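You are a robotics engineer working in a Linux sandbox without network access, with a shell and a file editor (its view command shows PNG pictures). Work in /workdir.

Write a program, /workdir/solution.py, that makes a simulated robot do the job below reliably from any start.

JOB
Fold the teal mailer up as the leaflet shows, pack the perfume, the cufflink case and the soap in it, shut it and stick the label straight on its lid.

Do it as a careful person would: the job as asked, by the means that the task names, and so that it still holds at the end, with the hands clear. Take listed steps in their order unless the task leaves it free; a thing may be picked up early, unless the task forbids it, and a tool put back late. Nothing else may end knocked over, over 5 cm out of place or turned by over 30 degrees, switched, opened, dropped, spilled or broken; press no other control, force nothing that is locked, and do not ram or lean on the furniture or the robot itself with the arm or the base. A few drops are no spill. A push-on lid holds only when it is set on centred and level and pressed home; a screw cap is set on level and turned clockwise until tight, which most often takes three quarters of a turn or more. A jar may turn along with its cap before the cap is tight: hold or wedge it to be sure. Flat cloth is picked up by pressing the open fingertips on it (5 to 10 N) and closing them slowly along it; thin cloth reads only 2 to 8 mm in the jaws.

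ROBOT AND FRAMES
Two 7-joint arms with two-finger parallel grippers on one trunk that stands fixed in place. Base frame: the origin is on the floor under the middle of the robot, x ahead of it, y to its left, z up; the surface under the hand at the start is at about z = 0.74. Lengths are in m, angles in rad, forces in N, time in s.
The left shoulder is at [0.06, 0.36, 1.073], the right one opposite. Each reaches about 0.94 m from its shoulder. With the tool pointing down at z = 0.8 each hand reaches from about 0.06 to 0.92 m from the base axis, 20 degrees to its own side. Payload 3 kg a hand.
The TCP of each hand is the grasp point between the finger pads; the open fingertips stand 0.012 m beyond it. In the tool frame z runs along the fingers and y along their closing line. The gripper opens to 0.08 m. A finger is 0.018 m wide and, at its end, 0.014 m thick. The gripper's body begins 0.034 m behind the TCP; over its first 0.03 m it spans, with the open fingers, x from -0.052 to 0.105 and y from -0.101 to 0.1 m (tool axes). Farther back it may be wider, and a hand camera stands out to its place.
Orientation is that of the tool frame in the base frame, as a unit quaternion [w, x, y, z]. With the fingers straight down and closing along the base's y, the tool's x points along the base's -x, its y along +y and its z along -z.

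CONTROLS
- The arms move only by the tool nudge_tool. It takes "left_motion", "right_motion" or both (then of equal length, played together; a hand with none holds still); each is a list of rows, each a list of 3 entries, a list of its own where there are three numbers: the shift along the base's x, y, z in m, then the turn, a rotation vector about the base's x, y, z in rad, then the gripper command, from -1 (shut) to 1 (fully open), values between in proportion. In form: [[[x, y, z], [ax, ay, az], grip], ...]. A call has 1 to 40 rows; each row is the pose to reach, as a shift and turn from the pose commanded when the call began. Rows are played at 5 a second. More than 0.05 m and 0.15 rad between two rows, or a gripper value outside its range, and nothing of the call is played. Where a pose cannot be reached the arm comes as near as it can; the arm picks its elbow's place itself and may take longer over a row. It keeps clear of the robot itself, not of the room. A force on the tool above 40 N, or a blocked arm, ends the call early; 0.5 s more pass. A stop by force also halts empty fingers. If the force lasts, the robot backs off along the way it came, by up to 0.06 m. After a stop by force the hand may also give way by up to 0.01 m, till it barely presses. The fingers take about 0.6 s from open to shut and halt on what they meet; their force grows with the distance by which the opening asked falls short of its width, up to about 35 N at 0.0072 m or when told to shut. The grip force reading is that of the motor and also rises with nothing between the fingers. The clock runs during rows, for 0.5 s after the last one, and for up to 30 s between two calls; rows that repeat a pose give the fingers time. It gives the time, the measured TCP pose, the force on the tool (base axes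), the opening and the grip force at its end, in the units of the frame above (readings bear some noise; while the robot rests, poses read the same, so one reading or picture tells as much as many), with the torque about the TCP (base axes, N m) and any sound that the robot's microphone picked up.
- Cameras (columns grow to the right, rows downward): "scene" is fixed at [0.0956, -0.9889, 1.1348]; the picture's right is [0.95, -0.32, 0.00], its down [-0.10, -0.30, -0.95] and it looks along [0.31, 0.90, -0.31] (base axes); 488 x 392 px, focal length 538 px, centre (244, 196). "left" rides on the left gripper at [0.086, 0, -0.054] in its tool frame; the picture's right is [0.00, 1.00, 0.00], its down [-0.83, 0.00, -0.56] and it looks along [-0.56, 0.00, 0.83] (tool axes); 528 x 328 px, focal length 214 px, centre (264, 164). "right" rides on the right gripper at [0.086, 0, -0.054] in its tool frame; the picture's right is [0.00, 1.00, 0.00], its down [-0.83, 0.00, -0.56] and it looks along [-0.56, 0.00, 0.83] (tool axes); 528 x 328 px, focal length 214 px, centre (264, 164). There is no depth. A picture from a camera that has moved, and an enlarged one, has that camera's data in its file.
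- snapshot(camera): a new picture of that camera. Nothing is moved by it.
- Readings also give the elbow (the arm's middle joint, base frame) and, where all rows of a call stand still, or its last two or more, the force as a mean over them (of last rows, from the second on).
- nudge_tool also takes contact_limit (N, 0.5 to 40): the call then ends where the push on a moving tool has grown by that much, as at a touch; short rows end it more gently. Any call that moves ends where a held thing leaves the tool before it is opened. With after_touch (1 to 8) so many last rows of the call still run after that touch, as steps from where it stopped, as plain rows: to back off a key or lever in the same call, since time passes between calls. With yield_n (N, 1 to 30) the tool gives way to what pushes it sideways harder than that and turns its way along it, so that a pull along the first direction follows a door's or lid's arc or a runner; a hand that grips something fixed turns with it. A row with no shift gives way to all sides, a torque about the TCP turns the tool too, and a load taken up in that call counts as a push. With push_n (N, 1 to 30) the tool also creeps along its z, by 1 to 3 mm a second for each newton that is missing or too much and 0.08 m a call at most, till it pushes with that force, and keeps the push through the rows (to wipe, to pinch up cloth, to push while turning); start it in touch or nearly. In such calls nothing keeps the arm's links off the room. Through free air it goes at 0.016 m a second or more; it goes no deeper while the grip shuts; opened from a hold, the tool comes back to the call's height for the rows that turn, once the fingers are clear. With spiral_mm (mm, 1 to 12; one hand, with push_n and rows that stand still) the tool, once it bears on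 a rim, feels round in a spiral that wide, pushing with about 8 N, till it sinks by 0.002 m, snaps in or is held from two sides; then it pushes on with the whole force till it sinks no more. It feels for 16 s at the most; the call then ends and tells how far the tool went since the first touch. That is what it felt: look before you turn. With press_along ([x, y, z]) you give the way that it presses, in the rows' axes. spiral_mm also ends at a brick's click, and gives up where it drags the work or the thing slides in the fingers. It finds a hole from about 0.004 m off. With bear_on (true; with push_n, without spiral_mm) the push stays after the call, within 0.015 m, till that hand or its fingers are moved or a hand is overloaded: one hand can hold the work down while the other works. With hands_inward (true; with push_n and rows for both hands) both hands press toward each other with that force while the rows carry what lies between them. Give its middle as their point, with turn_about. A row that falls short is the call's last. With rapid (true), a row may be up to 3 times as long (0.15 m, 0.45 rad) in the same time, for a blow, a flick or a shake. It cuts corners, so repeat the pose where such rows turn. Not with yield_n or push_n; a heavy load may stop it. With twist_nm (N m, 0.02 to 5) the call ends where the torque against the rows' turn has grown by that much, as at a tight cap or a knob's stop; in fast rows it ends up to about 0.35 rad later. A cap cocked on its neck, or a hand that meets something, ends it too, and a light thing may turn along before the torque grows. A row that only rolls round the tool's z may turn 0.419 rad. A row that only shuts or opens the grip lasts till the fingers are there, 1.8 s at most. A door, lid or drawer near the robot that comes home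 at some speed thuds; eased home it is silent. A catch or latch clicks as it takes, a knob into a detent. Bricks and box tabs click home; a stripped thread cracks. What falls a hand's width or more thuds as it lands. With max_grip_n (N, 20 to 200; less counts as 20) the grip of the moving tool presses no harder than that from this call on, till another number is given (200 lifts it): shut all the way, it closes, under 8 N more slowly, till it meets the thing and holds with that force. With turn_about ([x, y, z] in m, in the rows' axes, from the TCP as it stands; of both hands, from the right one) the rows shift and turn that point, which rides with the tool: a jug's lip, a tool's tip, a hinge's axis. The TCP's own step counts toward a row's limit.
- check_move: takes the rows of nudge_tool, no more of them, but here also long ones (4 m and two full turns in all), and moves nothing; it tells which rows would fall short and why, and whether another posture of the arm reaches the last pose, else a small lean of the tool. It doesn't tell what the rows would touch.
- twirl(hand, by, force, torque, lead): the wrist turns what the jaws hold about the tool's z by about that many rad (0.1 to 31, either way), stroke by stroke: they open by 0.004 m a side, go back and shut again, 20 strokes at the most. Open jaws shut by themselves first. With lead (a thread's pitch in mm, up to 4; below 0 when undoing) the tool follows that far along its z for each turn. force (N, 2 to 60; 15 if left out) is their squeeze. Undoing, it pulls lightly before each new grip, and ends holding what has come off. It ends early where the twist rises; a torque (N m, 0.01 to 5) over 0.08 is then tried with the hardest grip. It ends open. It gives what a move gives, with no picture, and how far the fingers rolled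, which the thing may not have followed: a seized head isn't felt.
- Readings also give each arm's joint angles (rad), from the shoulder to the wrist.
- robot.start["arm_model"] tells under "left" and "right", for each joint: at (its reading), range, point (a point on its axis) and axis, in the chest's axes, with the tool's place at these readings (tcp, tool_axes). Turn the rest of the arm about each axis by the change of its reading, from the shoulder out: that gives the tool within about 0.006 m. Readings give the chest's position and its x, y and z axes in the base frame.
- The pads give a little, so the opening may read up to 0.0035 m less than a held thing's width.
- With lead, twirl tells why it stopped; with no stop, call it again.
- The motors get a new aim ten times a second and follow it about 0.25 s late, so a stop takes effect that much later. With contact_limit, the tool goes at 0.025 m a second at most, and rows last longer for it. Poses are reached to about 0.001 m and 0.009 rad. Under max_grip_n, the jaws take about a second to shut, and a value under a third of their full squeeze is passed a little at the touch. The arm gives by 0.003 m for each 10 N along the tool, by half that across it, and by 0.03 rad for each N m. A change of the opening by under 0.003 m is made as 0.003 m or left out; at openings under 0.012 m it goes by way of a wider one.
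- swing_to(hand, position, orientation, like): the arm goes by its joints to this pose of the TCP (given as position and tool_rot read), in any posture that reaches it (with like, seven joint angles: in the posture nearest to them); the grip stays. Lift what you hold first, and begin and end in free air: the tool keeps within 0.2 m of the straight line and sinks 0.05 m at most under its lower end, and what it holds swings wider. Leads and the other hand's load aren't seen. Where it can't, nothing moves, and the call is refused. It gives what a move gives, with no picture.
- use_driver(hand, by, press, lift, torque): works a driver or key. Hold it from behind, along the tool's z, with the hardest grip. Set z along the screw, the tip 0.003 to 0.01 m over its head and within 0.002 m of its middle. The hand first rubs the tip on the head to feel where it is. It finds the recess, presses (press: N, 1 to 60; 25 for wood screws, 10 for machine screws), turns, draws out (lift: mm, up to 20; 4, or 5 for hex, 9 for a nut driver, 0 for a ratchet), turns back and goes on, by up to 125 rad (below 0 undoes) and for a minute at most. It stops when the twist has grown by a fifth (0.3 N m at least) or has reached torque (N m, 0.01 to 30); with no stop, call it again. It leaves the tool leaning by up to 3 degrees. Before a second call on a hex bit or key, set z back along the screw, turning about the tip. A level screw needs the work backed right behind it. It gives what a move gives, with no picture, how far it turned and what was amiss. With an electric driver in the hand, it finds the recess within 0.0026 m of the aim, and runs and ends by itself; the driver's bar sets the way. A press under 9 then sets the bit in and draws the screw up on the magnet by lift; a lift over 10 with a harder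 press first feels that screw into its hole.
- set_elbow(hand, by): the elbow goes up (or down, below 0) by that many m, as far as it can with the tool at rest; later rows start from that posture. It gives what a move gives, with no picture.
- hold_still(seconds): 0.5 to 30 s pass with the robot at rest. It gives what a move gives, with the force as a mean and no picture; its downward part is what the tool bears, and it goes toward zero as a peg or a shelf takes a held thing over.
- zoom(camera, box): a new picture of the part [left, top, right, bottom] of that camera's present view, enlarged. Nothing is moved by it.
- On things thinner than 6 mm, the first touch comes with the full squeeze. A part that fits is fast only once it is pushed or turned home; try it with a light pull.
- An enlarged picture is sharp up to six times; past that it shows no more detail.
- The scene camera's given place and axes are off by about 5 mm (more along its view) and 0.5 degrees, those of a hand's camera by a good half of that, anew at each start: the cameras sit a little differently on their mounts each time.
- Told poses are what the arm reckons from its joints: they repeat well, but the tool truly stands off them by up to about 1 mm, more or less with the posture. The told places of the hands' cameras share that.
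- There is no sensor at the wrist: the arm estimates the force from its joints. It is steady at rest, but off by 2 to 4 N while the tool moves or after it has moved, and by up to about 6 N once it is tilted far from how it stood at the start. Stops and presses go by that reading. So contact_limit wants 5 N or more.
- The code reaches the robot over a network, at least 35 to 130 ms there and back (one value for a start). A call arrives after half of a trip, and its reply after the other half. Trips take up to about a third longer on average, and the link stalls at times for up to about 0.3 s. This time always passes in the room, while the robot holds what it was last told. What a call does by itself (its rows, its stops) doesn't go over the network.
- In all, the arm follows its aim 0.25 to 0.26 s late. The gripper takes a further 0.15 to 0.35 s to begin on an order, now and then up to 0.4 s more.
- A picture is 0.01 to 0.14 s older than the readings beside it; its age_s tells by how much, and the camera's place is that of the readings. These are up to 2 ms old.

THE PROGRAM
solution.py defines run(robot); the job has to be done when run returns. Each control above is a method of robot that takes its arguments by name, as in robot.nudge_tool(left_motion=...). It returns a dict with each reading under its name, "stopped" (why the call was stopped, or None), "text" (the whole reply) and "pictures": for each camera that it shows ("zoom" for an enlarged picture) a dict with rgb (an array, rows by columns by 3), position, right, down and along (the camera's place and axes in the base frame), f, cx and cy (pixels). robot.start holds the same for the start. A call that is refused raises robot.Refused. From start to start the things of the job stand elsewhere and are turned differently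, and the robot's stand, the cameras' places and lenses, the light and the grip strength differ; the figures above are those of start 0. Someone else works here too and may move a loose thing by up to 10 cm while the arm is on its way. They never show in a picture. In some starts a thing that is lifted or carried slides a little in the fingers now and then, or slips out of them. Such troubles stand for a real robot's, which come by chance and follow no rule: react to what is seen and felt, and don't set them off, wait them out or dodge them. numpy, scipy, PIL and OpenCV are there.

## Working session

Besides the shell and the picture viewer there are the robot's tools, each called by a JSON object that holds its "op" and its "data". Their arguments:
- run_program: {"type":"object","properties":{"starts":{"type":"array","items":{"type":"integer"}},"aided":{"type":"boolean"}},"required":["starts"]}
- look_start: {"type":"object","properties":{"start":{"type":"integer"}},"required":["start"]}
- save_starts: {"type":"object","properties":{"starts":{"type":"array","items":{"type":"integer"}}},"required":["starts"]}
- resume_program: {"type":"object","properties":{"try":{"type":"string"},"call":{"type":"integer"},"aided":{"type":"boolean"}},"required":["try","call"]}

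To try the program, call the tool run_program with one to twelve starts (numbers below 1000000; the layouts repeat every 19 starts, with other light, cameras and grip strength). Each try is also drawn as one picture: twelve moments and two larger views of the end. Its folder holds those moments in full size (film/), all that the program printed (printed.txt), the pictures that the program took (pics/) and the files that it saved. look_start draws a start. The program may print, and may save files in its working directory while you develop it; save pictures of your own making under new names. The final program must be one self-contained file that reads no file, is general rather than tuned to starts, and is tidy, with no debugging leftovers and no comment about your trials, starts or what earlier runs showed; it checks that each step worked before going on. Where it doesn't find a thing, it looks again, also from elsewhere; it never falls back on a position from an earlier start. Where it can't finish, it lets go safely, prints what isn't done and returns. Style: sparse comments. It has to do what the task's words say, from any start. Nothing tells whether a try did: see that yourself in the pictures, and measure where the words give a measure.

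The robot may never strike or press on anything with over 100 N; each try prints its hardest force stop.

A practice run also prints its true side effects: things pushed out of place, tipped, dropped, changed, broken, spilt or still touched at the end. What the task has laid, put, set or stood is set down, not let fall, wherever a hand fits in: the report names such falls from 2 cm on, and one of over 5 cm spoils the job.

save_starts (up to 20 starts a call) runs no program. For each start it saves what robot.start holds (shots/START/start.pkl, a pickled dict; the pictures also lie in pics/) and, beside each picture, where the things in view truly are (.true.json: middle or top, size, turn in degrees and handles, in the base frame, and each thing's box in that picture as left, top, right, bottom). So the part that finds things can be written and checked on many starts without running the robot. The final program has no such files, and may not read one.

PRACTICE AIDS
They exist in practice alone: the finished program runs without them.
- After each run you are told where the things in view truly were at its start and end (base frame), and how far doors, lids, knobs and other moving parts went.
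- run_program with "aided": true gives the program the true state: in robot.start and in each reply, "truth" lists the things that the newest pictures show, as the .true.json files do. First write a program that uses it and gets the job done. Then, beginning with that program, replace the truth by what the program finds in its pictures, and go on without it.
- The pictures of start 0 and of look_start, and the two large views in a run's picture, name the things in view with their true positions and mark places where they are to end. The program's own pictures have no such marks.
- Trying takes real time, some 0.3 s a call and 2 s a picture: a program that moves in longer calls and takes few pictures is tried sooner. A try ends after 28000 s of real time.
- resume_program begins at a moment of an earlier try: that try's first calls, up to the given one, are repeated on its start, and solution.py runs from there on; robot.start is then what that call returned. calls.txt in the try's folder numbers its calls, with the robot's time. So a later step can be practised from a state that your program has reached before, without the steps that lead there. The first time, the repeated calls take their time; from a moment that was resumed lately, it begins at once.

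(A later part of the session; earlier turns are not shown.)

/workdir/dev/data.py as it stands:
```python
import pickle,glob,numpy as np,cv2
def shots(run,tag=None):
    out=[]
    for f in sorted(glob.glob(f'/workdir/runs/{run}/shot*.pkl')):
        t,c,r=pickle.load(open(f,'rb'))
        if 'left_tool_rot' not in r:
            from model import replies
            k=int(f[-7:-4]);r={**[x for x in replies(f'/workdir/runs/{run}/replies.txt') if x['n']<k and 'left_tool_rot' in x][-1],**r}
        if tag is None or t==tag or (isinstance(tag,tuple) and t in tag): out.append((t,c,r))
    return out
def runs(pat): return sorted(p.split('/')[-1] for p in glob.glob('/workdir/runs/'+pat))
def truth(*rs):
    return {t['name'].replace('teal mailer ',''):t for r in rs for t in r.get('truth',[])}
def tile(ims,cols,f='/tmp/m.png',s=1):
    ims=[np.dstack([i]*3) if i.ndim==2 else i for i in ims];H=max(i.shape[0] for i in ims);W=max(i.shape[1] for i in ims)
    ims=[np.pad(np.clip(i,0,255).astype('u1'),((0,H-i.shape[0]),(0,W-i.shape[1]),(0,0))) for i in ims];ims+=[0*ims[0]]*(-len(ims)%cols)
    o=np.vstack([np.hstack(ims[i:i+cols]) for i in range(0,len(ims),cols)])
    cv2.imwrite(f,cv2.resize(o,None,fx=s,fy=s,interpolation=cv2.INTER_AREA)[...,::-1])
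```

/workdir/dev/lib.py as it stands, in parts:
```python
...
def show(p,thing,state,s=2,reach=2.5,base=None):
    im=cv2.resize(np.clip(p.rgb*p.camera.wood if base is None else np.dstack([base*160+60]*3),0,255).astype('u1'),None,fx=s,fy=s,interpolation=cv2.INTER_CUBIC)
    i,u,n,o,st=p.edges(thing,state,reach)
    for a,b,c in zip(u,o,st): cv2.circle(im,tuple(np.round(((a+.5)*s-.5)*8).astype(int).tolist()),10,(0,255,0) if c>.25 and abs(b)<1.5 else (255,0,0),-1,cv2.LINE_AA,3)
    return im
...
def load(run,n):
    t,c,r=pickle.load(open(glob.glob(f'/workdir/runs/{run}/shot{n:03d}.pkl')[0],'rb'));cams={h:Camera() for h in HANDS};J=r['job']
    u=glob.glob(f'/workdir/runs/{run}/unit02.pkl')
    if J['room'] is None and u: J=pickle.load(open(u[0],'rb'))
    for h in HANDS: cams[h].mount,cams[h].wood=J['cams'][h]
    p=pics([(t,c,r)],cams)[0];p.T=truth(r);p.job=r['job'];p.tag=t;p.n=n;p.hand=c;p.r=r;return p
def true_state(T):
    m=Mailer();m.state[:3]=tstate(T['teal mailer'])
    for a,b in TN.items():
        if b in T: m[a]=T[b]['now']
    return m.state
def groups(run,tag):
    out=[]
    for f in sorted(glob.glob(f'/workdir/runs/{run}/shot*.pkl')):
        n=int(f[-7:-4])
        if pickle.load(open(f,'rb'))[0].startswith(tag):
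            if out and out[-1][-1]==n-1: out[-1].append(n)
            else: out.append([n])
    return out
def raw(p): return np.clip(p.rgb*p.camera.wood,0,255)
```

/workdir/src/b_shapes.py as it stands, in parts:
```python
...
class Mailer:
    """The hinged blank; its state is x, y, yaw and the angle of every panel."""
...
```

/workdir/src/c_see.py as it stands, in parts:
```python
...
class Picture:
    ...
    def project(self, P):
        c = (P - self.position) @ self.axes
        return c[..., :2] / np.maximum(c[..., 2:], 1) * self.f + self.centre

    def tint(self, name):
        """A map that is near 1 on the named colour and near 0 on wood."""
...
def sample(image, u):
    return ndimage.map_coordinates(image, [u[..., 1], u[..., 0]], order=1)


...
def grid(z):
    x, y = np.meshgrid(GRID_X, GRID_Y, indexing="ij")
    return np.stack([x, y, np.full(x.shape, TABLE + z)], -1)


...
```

```bash
cd /workdir && cat build dev/hooks.py dev/lib.py; ls runs | tail -12
```

```text
#!/usr/bin/env python3
"""./build [until] [run unit] -> dev solution.py ; ./build final"""
import sys,glob,pickle,base64,os
os.chdir('/workdir');a=sys.argv[1:]
s=''.join(open(f).read() for f in sorted(glob.glob('src/*.py')))
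if a!=['final']:
    r='None'
    if len(a)>1:
        d=glob.glob(f'runs/{a[1]}')[0];b=open(f'{d}/unit{int(a[2]):02d}.pkl','rb').read();r=f'__import__("pickle").loads(__import__("base64").b64decode({base64.b64encode(b)!r}))';print(d,'call',pickle.loads(b)['n'])
    s+=f'\n_UNTIL={a[0] if a else 99}\n_RESUME={r}\n'+open('dev/hooks.py').read()
open('solution.py','w').write(s);compile(s,'s','exec')


# ---- dev hooks
import pickle as _pk, sys as _sys, time as _time, traceback as _tb, base64 as _b64
_TN={'front':'front wall','back':'back wall','lid':'lid','tuck':'tuck flap'}
for _h in HANDS:
    for _a,_b in(('front ear','front ear'),('back ear','back ear'),('outer','outer wall'),('top','wall top'),('inner','inner wall'),('wing','lid wing')): _TN[f'{_h} {_a}']=f'{_h} {_b}'
def _ab(n): return ''.join(w[0] for w in n.split()).upper() if n!='lid' else 'LID'
def _v(x,d=0): return ','.join(f'{a:.{d}f}' for a in np.ravel(x))
def _ts(t): return np.r_[np.array(t['centre'])*1000,t['yaw'],t['tilt']]
class _Done(Exception): pass
class _Rec:
    def __init__(s,r):
        s.r=r;s.start=r.start;s.Refused=r.Refused;s.n=_RESUME['n'] if _RESUME else 0;s.f=open('replies.txt','w');s.l=open('log.txt','w');s.T={};s.seen={};s.t=0;s.job=None;s.note(r.start)
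    def log(s,*a): print(*a,file=s.l,flush=True)
    def note(s,o):
        s.T.update({t['name'].replace('teal mailer ',''):t for t in o.get('truth',[])});out=''
        for n,t in s.T.items():
            v=np.array([t['now']]) if 'now' in t else _ts(t) if 'tilt' in t else None
            if v is not None and np.abs(v-s.seen.get(n,0)).max()>1.6: s.seen[n]=v;out+=f" {_ab(n) if 'now' in t else n.split()[-1]}={_v(v)}"
        return out
    def __getattr__(s,k):
        def f(**kw):
            fr=_sys._getframe(1)
            while fr.f_code.co_name in('play','move','go','views','picture','<listcomp>','g'): fr=fr.f_back
            where=f'{fr.f_code.co_name}+{fr.f_lineno-fr.f_code.co_firstlineno}'
            s.n+=1
            try: o=getattr(s.r,k)(**kw)
            except s.Refused as e: s.log(s.n,where,'!! REFUSED',k,e);raise
            s.f.write(f'== {s.n} {k}\n'+o.get('text','')+'\n');s.f.flush()
            if k=='snapshot':
                _pk.dump((where,kw['camera'],{**{a:b for a,b in s.job.arms.reply.items() if a!='pictures'},**o,'truth':list(s.T.values()),'job':_state(s.job)}),open(f'shot{s.n:03d}.pkl','wb'));d=s.note(o)
                if d: s.log(s.n,'shot',d)
            else:
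                s.t=o['time_s'];x=' | '.join(l[:110] for l in o['text'].split('\n') if not l.startswith(('stops so far','time_s','left_','right_','chest','left joints allow','right joints allow')))
                F=' '.join(f"{h[0]}F={_v(o[h+'_wrist_force'])}" for h in HANDS if np.linalg.norm(o[h+'_wrist_force'])>7)
                s.log(s.n,f'{s.t:.0f}s',where if k=='nudge_tool' else k,F,s.note(o),'!! '+x if x else '')
            return o
        return f
def _state(j):
    r=j.room
    return _pk.loads(_pk.dumps(dict(n=j.robot.n,cams={h:(c.mount,c.wood) for h,c in j.cameras.items()},mailer=j.mailer.state,blocks=[(b.state,b.foot,b.size) for b in j.goods+[j.label]],
        room=r and (r.front,r.left,np.r_[r.leaflet.o[:2],r.leaflet.yaw]),spots={k:s.spot for k,s in j.stages.items()},pinching=j.pinching,aim={h:(q.p,q.R,q.w) for h,q in j.arms.aim.items()})))
def _restore(j,S):
    for h,c in j.cameras.items(): c.mount,c.wood=S['cams'][h]
    j.mailer.state=S['mailer'].copy();j.pinching=S['pinching'];j.arms.aim={h:Pose(*q) for h,q in S['aim'].items()}
    for b,v in zip(j.goods+[j.label],S['blocks']): b.state,b.foot,b.size=v
    j.room=Room(*S['room'],j.label)
    if S['spots']:
        _plan(j)
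        for k,s in S['spots'].items(): j.stages[k].spot=s
_plan=Job.plan;_U=dict(i=0,depth=0,trail=[]);_Q={}
def _unit(name):
    f=getattr(Job,name)
    def g(j,*a,**kw):
        R=j.robot;top=not _U['depth']
        if top:
            _U['i']+=1
            if _RESUME and _U['i']<_RESUME['i']: return
            if _RESUME and _U['i']==_RESUME['i']: _restore(j,_RESUME)
            if _U['i']>_UNTIL: raise _Done()
            tag=getattr(a[0],'__name__',str(a[0])[:24]) if a else name;_U['tag']=f"{_U['i']}:{tag}"
            R.log(f"#### unit {_U['i']} {tag} call {R.n}");_pk.dump({**_state(j),'i':_U['i']},open(f"unit{_U['i']:02d}.pkl",'wb'))
        _U['depth']+=1;t0=_time.process_time()
        try: return f(j,*a,**kw)
        finally:
            _U['depth']-=1;T=R.T;m=j.mailer
            if name in('look','survey'):
                s=f"  >{name} {_v(m.state[:3])} share={_Q.get('fit',0):.2f} ov={_Q.get('overlap',0):.2f} cpu={_time.process_time()-t0:.1f}"
                if 'teal mailer' in T:
                    s+=' err='+_v(wrap(m.state[:3]-_ts(T['teal mailer'])[[0,1,3]]),1)+''.join(f" {_ab(b)}:{m[a]:.0f}/{T[b]['now']:.0f}" for a,b in _TN.items() if b in T and abs(m[a]-T[b]['now'])>5)
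                else: s+=''.join(f' {_ab(b)}={m[a]:.0f}' for a,b in _TN.items() if abs(m[a])>3)
                R.log(s)
            if name=='survey' and j.room: R.log('  room',j.room.front,j.room.left,_v(_state(j)['room'][2]),f"cal={_Q['calibrate']:.2f} lines={_Q['table_lines']:.2f}",*[_v(c.mount,1) for c in j.cameras.values()])
            if name=='plan': R.log('  spots',*[f'{k}:{_v(s.spot[:2])}({s.cost(s.spot[None,:2])[0]:.0f})' for k,s in j.stages.items()],f'cpu={_time.process_time()-t0:.1f}')
            if name=='find':
                b=a[0];R.log(f"  >find {b.name} {_v(b.state) if b.state is not None else ''} match={_Q['search']:.2f} share={_Q.get('fit',0):.2f}",_v(wrap(b.state-_ts(T[b.name])[[0,1,3]],180),1) if b.name in T and b.state is not None else '')
    setattr(Job,name,g)
for _n in('survey','plan','clear_space','look','fold','retry','stick','find'): _unit(_n)
def _spy(name):
    f=globals()[name]
    def g(*a,**kw):
        o=f(*a,**kw);_Q[name]=o[0]/o[1] if name=='overlap' else o[-1] if isinstance(o,tuple) else o;return o
    globals()[name]=g
for _n in('fit','overlap','search','calibrate','table_lines'): _spy(_n)
_run,_init=run,Job.__init__
def _init2(j,robot): _init(j,robot);robot.job=j
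Job.__init__=_init2
def run(robot):
    R=_Rec(robot)
    def init(s,*a): R.log('  !!',type(s).__name__,str(a[0])[:70])
    Trouble.__init__=init
    try: _run(R)
    except _Done: pass
    except Exception: R.log(_tb.format_exc());print(_tb.format_exc()[-300:])
    print(_U.get('tag'),f't={R.t:.0f}')
import glob as _g
for _f in sorted(_g.glob('/workdir/src/*.py')): exec(compile(open(_f).read(),_f,'exec'))
from data import *
np.set_printoptions(precision=1,suppress=True,linewidth=200)
def pose_of(r,h):
    w,x,y,z=r[h+'_tool_rot'];return Pose(np.array(r[h+'_position'])*1000,Rot.from_quat([x,y,z,w]).as_matrix(),r[h+'_width']*1000)
def pics(S,cams):
    return [Picture(r['pictures'][c],cams[c],[P for h in HANDS for P in hand_hulls(pose_of(r,h))[4*(h==c):]]) for t,c,r in S]
def tstate(t): return np.array([t['centre'][0]*1000,t['centre'][1]*1000,t['yaw']])
def show(p,thing,state,s=2,reach=2.5,base=None):
    im=cv2.resize(np.clip(p.rgb*p.camera.wood if base is None else np.dstack([base*160+60]*3),0,255).astype('u1'),None,fx=s,fy=s,interpolation=cv2.INTER_CUBIC)
    i,u,n,o,st=p.edges(thing,state,reach)
    for a,b,c in zip(u,o,st): cv2.circle(im,tuple(np.round(((a+.5)*s-.5)*8).astype(int).tolist()),10,(0,255,0) if c>.25 and abs(b)<1.5 else (255,0,0),-1,cv2.LINE_AA,3)
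    return im
TN={'front':'front wall','back':'back wall','lid':'lid','tuck':'tuck flap'}
for _h in HANDS:
    for _a,_b in(('front ear','front ear'),('back ear','back ear'),('outer','outer wall'),('top','wall top'),('inner','inner wall'),('wing','lid wing')): TN[f'{_h} {_a}']=f'{_h} {_b}'
def ab(n): return ''.join(w[0] for w in TN[n].split()).upper() if n!='lid' else 'LID'
def load(run,n):
    t,c,r=pickle.load(open(glob.glob(f'/workdir/runs/{run}/shot{n:03d}.pkl')[0],'rb'));cams={h:Camera() for h in HANDS};J=r['job']
    u=glob.glob(f'/workdir/runs/{run}/unit02.pkl')
    if J['room'] is None and u: J=pickle.load(open(u[0],'rb'))
    for h in HANDS: cams[h].mount,cams[h].wood=J['cams'][h]
    p=pics([(t,c,r)],cams)[0];p.T=truth(r);p.job=r['job'];p.tag=t;p.n=n;p.hand=c;p.r=r;return p
def true_state(T):
    m=Mailer();m.state[:3]=tstate(T['teal mailer'])
    for a,b in TN.items():
        if b in T: m[a]=T[b]['now']
    return m.state
def groups(run,tag):
    out=[]
    for f in sorted(glob.glob(f'/workdir/runs/{run}/shot*.pkl')):
        n=int(f[-7:-4])
        if pickle.load(open(f,'rb'))[0].startswith(tag):
            if out and out[-1][-1]==n-1: out[-1].append(n)
            else: out.append([n])
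    return out
def raw(p): return np.clip(p.rgb*p.camera.wood,0,255)
063_start30
063_start43
063_start62
063_start8
064_start8
065_start8
066_start0
066_start12
066_start14
066_start30
066_start6
066_start8
```

```bash
cd /workdir && cat runs/066_start14/log.txt | cut -c1-200 | sed -n 1,140p
```

```text
#### unit 1 survey call 0
1 2s survey+5   
4 5s survey+6   
7 8s survey+10   
  >find label 609,-464,-65 match=0.85 share=1.00 1.3,-0.2,-0.2
  >find perfume 526,229,-49 match=0.57 share=1.00 1.8,1.7,-0.2
  >find cufflink case 609,120,-33 match=0.64 share=0.86 1.7,1.4,-0.5
  >find soap 415,248,-136 match=0.48 share=1.00 -0.2,1.9,0.1
  >survey 437,-68,-175 share=1.00 ov=0.00 cpu=0.9 err=0.9,-0.3,0.5
  room 164.0 548.0 740,180,-92 cal=0.88 lines=0.52 0.4,-0.8,3.5,-0.2,0.0,0.0 2.6,-0.4,-0.3,-0.0,0.0,0.2
#### unit 2 plan call 9
  spots lift:415,-20(1) front:415,-20(16) back:415,-20(16) left:510,-5(1) right:510,-5(2) finish:480,60(11) cpu=1.3
#### unit 3 clear_space call 9
10 13s sight+6   
  >find soap 416,247,-136 match=0.58 share=0.98 1.4,0.9,0.1
12 15s pick+5   
13 17s pick+6   
14 19s pick+7   
15 21s park+4   soap=429,346,778,90,0 
16 23s set_down+1   soap=429,346,749,90,0 
17 25s set_down+2   
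18 27s sight+6   
  >find soap 430,348,-90 match=0.87 share=0.91 0.8,1.8,0.1
20 29s sight+6   
  >find perfume 526,228,-49 match=0.54 share=0.76 1.7,0.7,0.2
22 31s pick+5   
23 33s pick+6   
24 34s pick+7   
25 37s park+4   perfume=589,346,780,180,0 
26 39s set_down+1   perfume=588,347,751,-180,0 
27 41s set_down+2   perfume=588,347,751,180,0 
28 42s sight+6   
29 44s swing_to   
  >find perfume 589,349,-181 match=0.67 share=0.70 1.0,1.6,-1.2
31 47s sight+6   
  >find cufflink case 608,120,-30 match=0.64 share=0.80 0.6,0.5,2.3
33 48s pick+5   
34 50s pick+6   
35 52s pick+7   
36 57s park+4   case=668,425,779,-92,0 
37 59s set_down+1   case=668,426,751,-92,0 
38 61s set_down+2   
39 64s sight+6   
  >find cufflink case 674,422,-182 match=0.68 share=0.45 5.8,-3.3,-89.5
#### unit 4 look call 40
41 68s look+8   
  >look 437,-68,-175 share=0.86 ov=0.82 cpu=0.1 err=0.8,-0.3,0.5
#### unit 5 lift_back call 43
44 70s shove+2   
45 72s swing_to   
46 74s shove+4   
47 79s shove+8 rF=-5,-5,4  mailer=431,-29,742,-142,0 
48 80s shove+9   
49 82s look+8   
  >look 432,-29,-142 share=0.88 ov=0.82 cpu=0.1 err=1.2,0.0,-0.0
52 85s shove+2   
53 86s swing_to   
54 88s shove+4 rF=-4,-2,6  
55 92s shove+8   mailer=412,-22,742,-115,0 
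56 93s shove+9   
57 96s look+8   
58 101s swing_to   
  >look 412,-21,-114 share=0.93 ov=0.80 cpu=0.1 err=1.3,0.1,-0.4
61 103s shove+2   
62 105s shove+4   
63 108s shove+8 rF=-3,-2,7  mailer=423,-20,741,-94,0 
64 109s shove+9   
65 111s look+8   
  >look 424,-19,-94 share=0.94 ov=0.79 cpu=0.1 err=1.3,1.0,-0.0
68 112s shove+2   
69 114s shove+4   
70 116s shove+8   mailer=417,-20,741,-91,0 
71 118s shove+9   
72 119s look+8   
  >look 418,-20,-91 share=0.94 ov=0.79 cpu=0.1 err=1.1,0.9,0.4
75 122s lift_back+9   
76 124s lift_back+11 rF=-5,-5,24  
77 126s feel_edge+2 rF=-4,-5,24  
78 128s feel_edge+4 rF=-4,-5,24  
79 133s lift_back+12 rF=-4,-5,22  LLW=20 
80 138s lift_back+13 rF=-3,-6,23  mailer=421,-22,741,-93,0 LLW=36 LID=5 
81 141s lift_back+14 rF=-2,-6,22  LLW=32 LID=0 BW=101 
82 144s lift_back+15 rF=-2,-6,22  LLW=21 BW=43 
83 145s lift_back+16   mailer=419,-22,741,-92,0 
84 150s look+8   
85 156s swing_to   
  >look 420,-21,-92 share=0.91 ov=0.82 cpu=0.3 err=1.4,1.2,0.1
#### unit 6 fold_front call 87
88 160s fold_front+6   
89 163s fold_front+9 rF=-6,-6,20  
90 165s feel_edge+2   !! stopped in row 7 (left hand): the force on the tool passed its limit at 40 N (the readings are from after the 
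  !! Stopped stopped in row 7 (left hand): the force on the tool passed its limit a
91 169s withdraw+8   mailer=424,-22,741,-92,0 BW=41 
92 173s withdraw+8   
93 176s look+8   
  >look 425,-21,-92 share=0.92 ov=0.81 cpu=0.3 err=1.1,1.0,-0.4
96 181s fold_front+6   
97 183s fold_front+9 rF=-8,-5,21  
98 185s feel_edge+2 lF=-2,2,7 rF=-7,-5,21  
99 187s feel_edge+4 lF=-7,4,2 rF=-3,-3,20  
100 189s fold_front+11 lF=-10,3,-1 rF=2,-2,16  mailer=430,-22,742,-94,0 FW=27 
101 191s fold_front+12 rF=2,-2,17  FW=7 
102 193s fold_front+14 rF=2,-1,16  FW=53 
103 194s fold_front+16 rF=2,-2,17  FW=23 
104 203s fold_front+17 lF=-2,-2,11 rF=2,-1,16  mailer=433,-21,741,-95,0 LFE=-25 FW=146 RFE=-25 
105 204s fold_front+17 lF=-2,-2,11 rF=2,-1,16  
106 207s fold_front+19 rF=1,-2,16  LFE=-10 FW=85 RFE=-10 
107 209s fold_front+20   mailer=431,-22,741,-95,0 
108 212s look+8   
109 216s swing_to   
  >look 433,-21,-95 share=0.73 ov=0.80 cpu=0.3 err=1.5,1.1,-0.0 FW:102/85 LFE:-1/-10 RFE:-0/-10
#### unit 7 fold_back call 111
112 218s pinch_wall+3   
113 219s swing_to   
114 222s pinch_wall+5   FW=90 
115 224s pinch_wall+6   mailer=414,-21,741,-90,0 
116 224s look+8   
  >look 416,-20,-90 share=0.93 ov=0.80 cpu=0.2 err=2.5,0.9,0.3 LFE:-1/-10 RFE:-0/-10
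118 227s free_wall+3   FW=85 
119 229s look+8   
  >look 416,-20,-90 share=0.93 ov=0.82 cpu=0.2 err=1.5,0.9,0.1 FW:90/85 LFE:-1/-10 RFE:-0/-10
122 234s fold_back+5   
123 237s fold_back+7 rF=-9,-4,25  
124 246s fold_back+8 lF=5,7,7 rF=-6,-6,25  LBE=-18 BW=145 RBE=-18 
125 248s fold_back+8 lF=4,6,6 rF=-6,-6,25  
126 252s fold_back+9 rF=-6,-7,24  LBE=-6 RBE=-6 
127 253s fold_back+10   
128 258s look+8   
  >look 414,-20,-90 share=0.78 ov=0.81 cpu=0.3 err=0.4,0.7,0.3 FW:90/85 BW:82/145 TF:7/-1 LFE:-1/-10 RFE:-0/-10
#### unit 8 fold_ears call 130
131 260s pinch_wall+3   BW=82 
132 264s pinch_wall+5   FW=90 BW=80 
133 266s pinch_wall+6   mailer=510,-7,741,-90,0 BW=76 
134 267s look+8   
  >look 512,-6,-90 share=0.86 ov=0.78 cpu=0.2 err=1.6,1.0,0.2 LFE:-1/-10 RFE:-0/-10
136 270s fold_ears+7 rF=-5,-1,5  
137 272s swing_to rF=-5,-2,6  
138 274s fold_ears+9   
139 280s fold_ears+10   LBE=132 
140 285s fold_ears+11   LBE=71 
```

```bash
cd /workdir && cat dev/data.py; cat ed fk py; ls dev; for r in runs/066_*; do echo $r $(ls $r/shot*.pkl | wc -l); done; ls runs | tr '\n' ' '
```

```text
import pickle,glob,numpy as np,cv2
def shots(run,tag=None):
    out=[]
    for f in sorted(glob.glob(f'/workdir/runs/{run}/shot*.pkl')):
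        t,c,r=pickle.load(open(f,'rb'))
        if 'left_tool_rot' not in r:
            from model import replies
            k=int(f[-7:-4]);r={**[x for x in replies(f'/workdir/runs/{run}/replies.txt') if x['n']<k and 'left_tool_rot' in x][-1],**r}
        if tag is None or t==tag or (isinstance(tag,tuple) and t in tag): out.append((t,c,r))
    return out
def runs(pat): return sorted(p.split('/')[-1] for p in glob.glob('/workdir/runs/'+pat))
def truth(*rs):
    return {t['name'].replace('teal mailer ',''):t for r in rs for t in r.get('truth',[])}
def tile(ims,cols,f='/tmp/m.png',s=1):
    ims=[np.dstack([i]*3) if i.ndim==2 else i for i in ims];H=max(i.shape[0] for i in ims);W=max(i.shape[1] for i in ims)
    ims=[np.pad(np.clip(i,0,255).astype('u1'),((0,H-i.shape[0]),(0,W-i.shape[1]),(0,0))) for i in ims];ims+=[0*ims[0]]*(-len(ims)%cols)
    o=np.vstack([np.hstack(ims[i:i+cols]) for i in range(0,len(ims),cols)])
    cv2.imwrite(f,cv2.resize(o,None,fx=s,fy=s,interpolation=cv2.INTER_AREA)[...,::-1])
#!/usr/bin/env python3
"""stdin: blocks '@@ file' / old / '=>' / new"""
import sys,re,glob
for blk in re.split(r'^@@ ',sys.stdin.read(),flags=re.M)[1:]:
    f,body=blk.split('\n',1);f=f if '/' in f else glob.glob(f'/workdir/src/{f}*')[0];old,new=re.split(r'^=>\n',body,flags=re.M);s=open(f).read()
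    if new: old,new=old[:-1],new[:-1]
    if s.count(old)!=1: print('FAIL',s.count(old),f,old[:70]);continue
    open(f,'w').write(s.replace(old,new))
#!/bin/bash
cd /workdir; export OMP_NUM_THREADS=1 OPENBLAS_NUM_THREADS=1; echo "$@" | tr ' ' '\n' | xargs -P2 -I{} sh -c './py dev/fake.py {} > /tmp/fk{} 2>&1'; for i in "$@"; do cat /tmp/fk$i | cut -c1-900; done
#!/bin/bash
cd /workdir; PYTHONPATH=/workdir/dev:$PYTHONPATH python3 "$@"
core0.py
data.py
dbg.py
e1.py
e2.py
e3.py
e4.py
e5.py
e5_front.py
e6.py
e7.py
e8.py
e9.py
fake.py
geo.py
hooks.py
layouts.py
lib.py
ls_starts.py
maps.py
model.py
mont.py
off.py
ops.py
rect.py
steps.py
steps2.py
runs/066_start0 15
runs/066_start12 43
runs/066_start14 42
runs/066_start30 20
runs/066_start6 20
runs/066_start8 20
002_start6 003_start11 004_start6 005_start6 006_start6 007_start6 008_start6 009_start6 010_start6 011_start6 012_start6 013_start6 014_start6 015_start6 016_start12 017_start12 018_start12 019_start12 020_start12 021_start6 022_start6 023_start6 024_start6 025_start6 026_start6 027_start6 028_start6 029_start6 030_start6 031_start6 032_start6 033_start6 034_start12 035_start12 036_start12 037_start12 038_start12 039_start12 040_start12 041_start11 042_start10 042_start12 042_start6 043_start6 044_start6 045_start6 046_start6 047_start6 048_start6 049_start6 050_start6 051_start6 052_start6 053_start6 054_start6 055_start6 056_start6 057_start6 058_start6 059_start6 060_start6 061_start6 062_start6 063_start0 063_start1 063_start12 063_start14 063_start30 063_start43 063_start62 063_start8 064_start8 065_start8 066_start0 066_start12 066_start14 066_start30 066_start6 066_start8 
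```

```bash
cd /workdir && sed -n 141,200p runs/066_start14/log.txt | cut -c1-220; echo; grep -h "room\|>look" runs/066_start12/log.txt | cut -c1-200
```

```text
141 288s fold_ears+7   
142 290s fold_ears+9   
143 296s fold_ears+10   LFE=140 
144 300s fold_ears+11   LFE=76 
145 303s look+8   
  >look 512,-6,-90 share=0.85 ov=0.76 cpu=0.2 err=2.8,0.6,0.3 LFE:71/76 RFE:-0/-10
#### unit 9 curl_side call 146
147 306s curl_side+8   
148 308s feel_edge+2   
149 310s feel_edge+4 rF=-5,-2,5  
150 313s curl_side+10   LWT=3 LIW=38 
151 320s curl_side+11   LFE=85 LOW=35 LIW=37 
152 323s look+8   BW=72 
  >look 517,-6,-87 share=0.66 ov=0.79 cpu=0.3 err=7.4,1.0,2.6 BW:80/72 LID:-11/-0 TF:5/-1 LFE:74/84 LBE:65/71 LOW:86/35 LIW:42/37 RFE:-0/-10 RBE:0/-6 ROW:-18/1 RIW:14/0
#### unit 10 <lambda> call 153
154 326s lock_side+14   LOW=33 
155 327s lock_side+16   
156 331s lock_side+17 lF=-4,14,15 rF=-2,-7,3  mailer=511,-11,741,-90,0 LFE=88 LBE=80 LWT=-11 LOW=66 LIW=78 
157 333s lock_side+18 rF=-3,-8,4  LWT=-5 LOW=63 LIW=94 
158 336s free_wall+3   mailer=511,-26,746,-90,3 LFE=81 LBE=72 FW=84 LWT=1 LOW=47 ROW=2 LIW=101 
159 339s lock_side+22 rF=5,-5,12  mailer=487,-23,752,-96,10 BW=69 LOW=50 LIW=98 
160 342s lock_side+23   mailer=489,-26,752,-95,10 LLW=9 TF=2 LID=7 LBE=85 BW=89 LOW=47 LIW=101 
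161 345s lock_side+24   mailer=513,-15,742,-90,0 LFE=86 LID=3 LBE=88 LWT=7 LOW=69 LIW=109 !! stopped in row 11 (left hand): the force on the tool passed its limit at 48 N (the readings are from after the
  !! Stopped stopped in row 11 (left hand): the force on the tool passed its limit 
162 348s withdraw+8   mailer=503,-17,741,-93,0 LFE=80 LBE=82 BW=87 LWT=2 LOW=42 LIW=66 
163 352s withdraw+8   mailer=489,-14,741,-98,0 LLW=14 LFE=78 LBE=75 BW=82 LOW=36 LIW=62 
164 355s look+8   
165 357s swing_to   
  >look 490,-14,-98 share=0.67 ov=0.74 cpu=0.4 err=1.3,0.5,0.2 LFE:66/78 LBE:61/75 RFE:1/-11
168 359s pinch_wall+3   ROW=0 
169 362s pinch_wall+5   LFE=84 FW=90 BW=81 
170 364s pinch_wall+6   mailer=509,-7,741,-90,0 
171 365s look+8   
173 366s look+8   
175 368s look+8   LID=1 
177 370s look+8   
  !! Trouble the mailer cannot be made out
  >look 510,-5,-90 share=0.78 ov=0.69 cpu=0.8 err=1.0,2.0,0.0 LFE:66/85 LBE:61/75 RFE:1/-11
179 374s withdraw+8   LFE=77 FW=85 LOW=33 

  room 400.0 652.0 900,164,-84 cal=0.95 lines=0.72 -1.7,-4.3,-1.1,-0.2,-0.1,-0.0 -4.6,-2.0,3.4,-0.2,-0.1,0.4
  >look 519,12,-117 share=0.92 ov=0.77 cpu=0.1 err=0.2,-1.2,0.1
  >look 472,8,-97 share=0.91 ov=0.78 cpu=0.1 err=0.3,-1.2,0.1
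  >look 454,6,-91 share=0.93 ov=0.78 cpu=0.1 err=-0.4,-1.4,-0.7
  >look 458,3,-93 share=0.89 ov=0.80 cpu=0.3 err=0.5,-1.6,0.0 LID:5/-2 TF:-12/-0
  >look 551,-1,-92 share=0.89 ov=0.78 cpu=0.3 err=0.1,-1.5,-0.1 BW:39/44
  >look 562,0,-96 share=0.62 ov=0.77 cpu=0.3 err=0.5,-1.6,-0.6 FW:106/83
  >look 482,-0,-90 share=0.93 ov=0.70 cpu=0.2 err=1.7,-0.4,0.1 RLW:7/0
  >look 480,-1,-90 share=0.88 ov=0.80 cpu=0.3 err=0.5,-1.1,-0.3 FW:90/83
  >look 479,-1,-90 share=0.76 ov=0.78 cpu=0.3 err=0.1,-0.8,0.1 FW:90/83 BW:82/145
  >look 510,0,-90 share=0.81 ov=0.68 cpu=0.9 err=0.0,0.0,0.0
```

```bash
cd /workdir && cat > /tmp/v1.py <<'E'
from lib import *
ims=[]
for run,n in (('066_start14',110),('066_start14',111),('066_start14',153),('066_start14',172)):
    p=load(run,n);m=Mailer();s=true_state(p.T)
    ims.append(show(p,m,s,s=1.5))
tile(ims,2)
E
./py /tmp/v1.py
```

```text
(no output)
```

View /tmp/m.png

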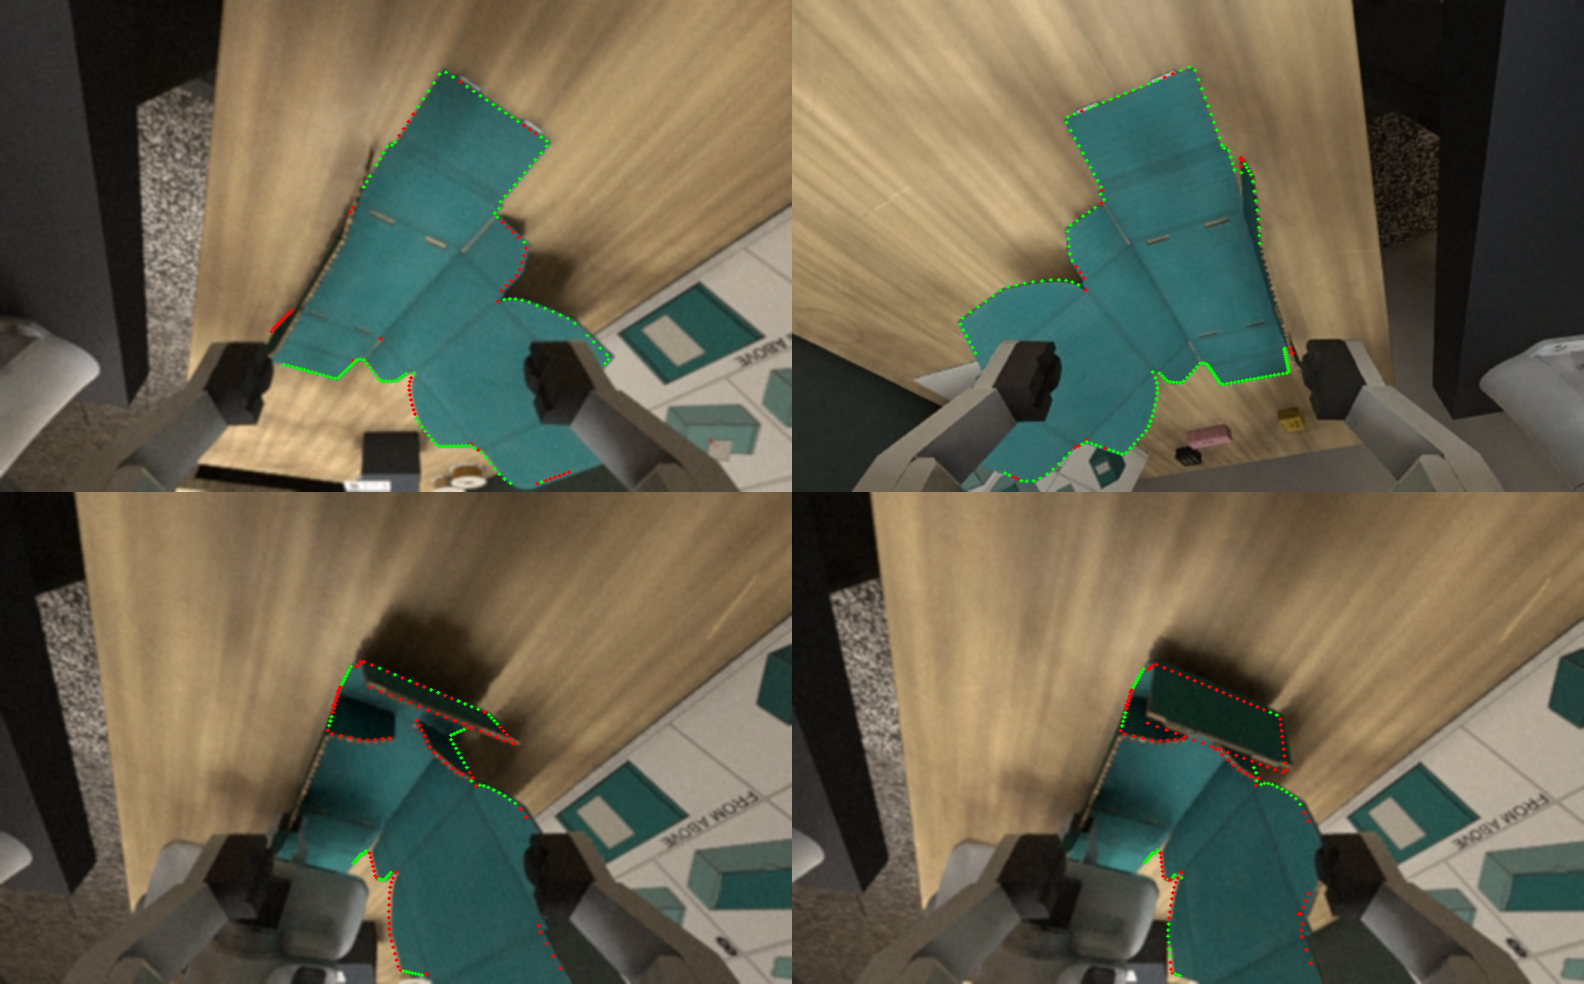

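```bash
cd /workdir && cat > /tmp/v2.py <<'E'
from lib import *
ims=[]
for run,n in (('066_start14',110),('066_start14',111),('066_start14',153),('066_start14',172)):
    p=load(run,n);t=p.tint('teal')
    ims.append(cv2.applyColorMap(np.clip(t*255,0,255).astype('u1'),cv2.COLORMAP_TURBO)[...,::-1]*(0.4+0.6*p.clear[...,None]))
    print(p.camera.wood)
bar=cv2.applyColorMap(np.tile(np.linspace(0,255,500).astype('u1'),(12,1)),cv2.COLORMAP_TURBO)[...,::-1];bar[:,::50]=255;ims[0][:12,:500]=bar
tile(ims,2,s=1.3)
p=load('066_start14',172)
for y,x in((140,280),(130,260),(145,232),(200,230),(260,290),(110,290),(290,370),(100,20),(200,470)): print((y,x),raw(p)[y-1:y+2,x-1:x+2].mean((0,1)),round(float(p.tint('teal')[y-1:y+2,x-1:x+2].mean()),2))
E
./py /tmp/v2.py
```

```text
[118.6  97.2  73.6]
[171.6 148.  108.3]
[118.6  97.2  73.6]
[118.6  97.2  73.6]
(140, 280) [16.2 39.  29.7] 0.8
(130, 260) [15.1 37.  28.9] 0.77
(145, 232) [ 5.5 21.1 18.3] 0.73
(200, 230) [25.6 57.7 54.9] 0.82
(260, 290) [41.4 80.6 77.2] 0.8
(110, 290) [72.  58.7 39.3] -0.06
(290, 370) [42.4 43.7 36. ] 0.24
(100, 20) [17.2 15.3 14. ] 0.15
(200, 470) [181.4 170.6 154.3] 0.22
```

View /tmp/m.png

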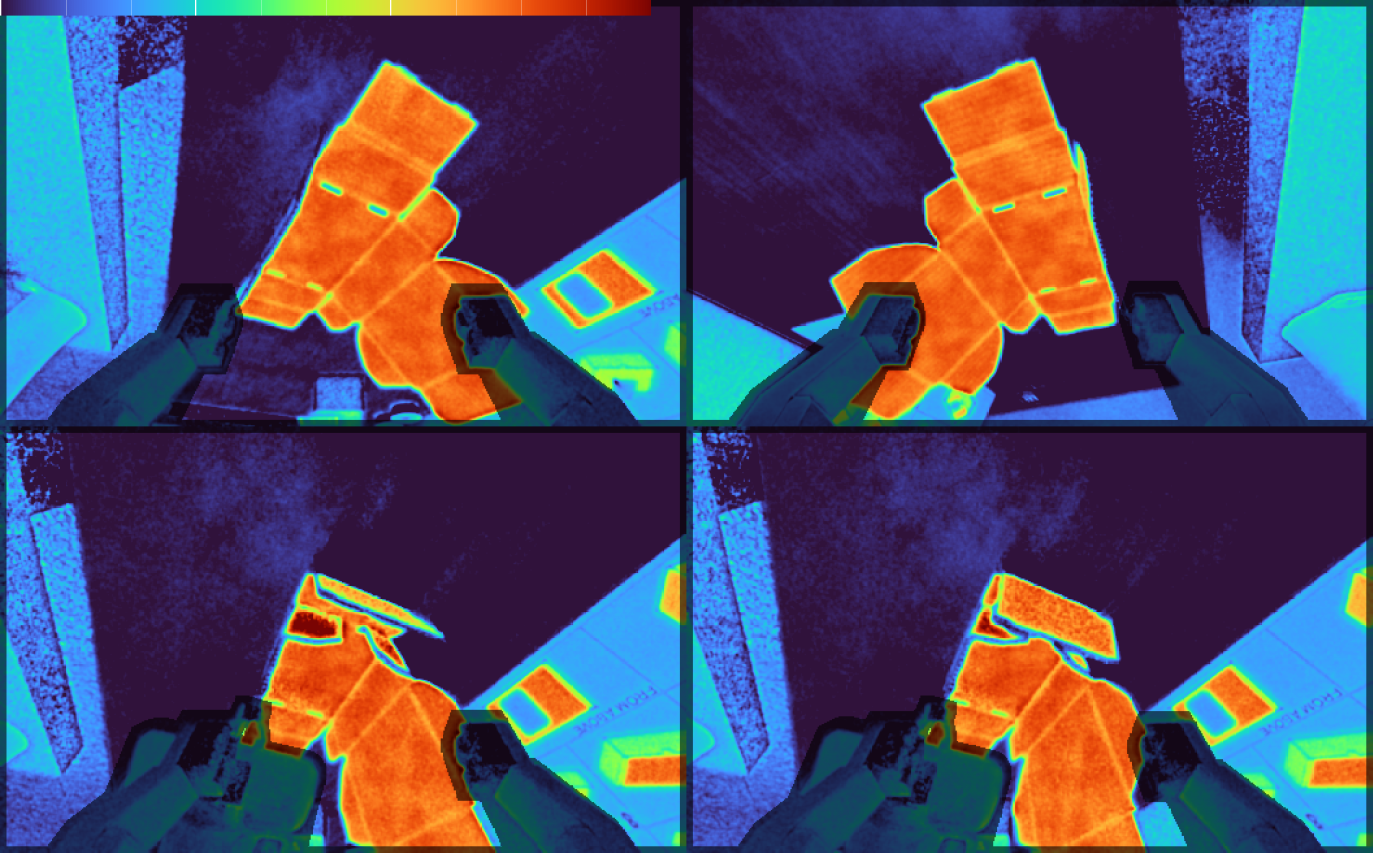

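```bash
cd /workdir
cat > /tmp/v3.py <<'E'
from lib import *
ims=[]
for run in runs('066*'):
    P=[load(run,n) for g in groups(run,'survey')[:2] for n in g]
    row=[]
    for p in P[0],P[2],P[3]:
        u=p.project(grid(0));c=sample(p.clear,u)
        row.append((np.dstack([sample(raw(p)[...,k],u) for k in range(3)])*c[...,None])[:130][::-1,::-1])
    ims.append(np.hstack(row))
tile(ims,1,s=1.3)
E
./py /tmp/v3.py
```

```text
(no output)
```

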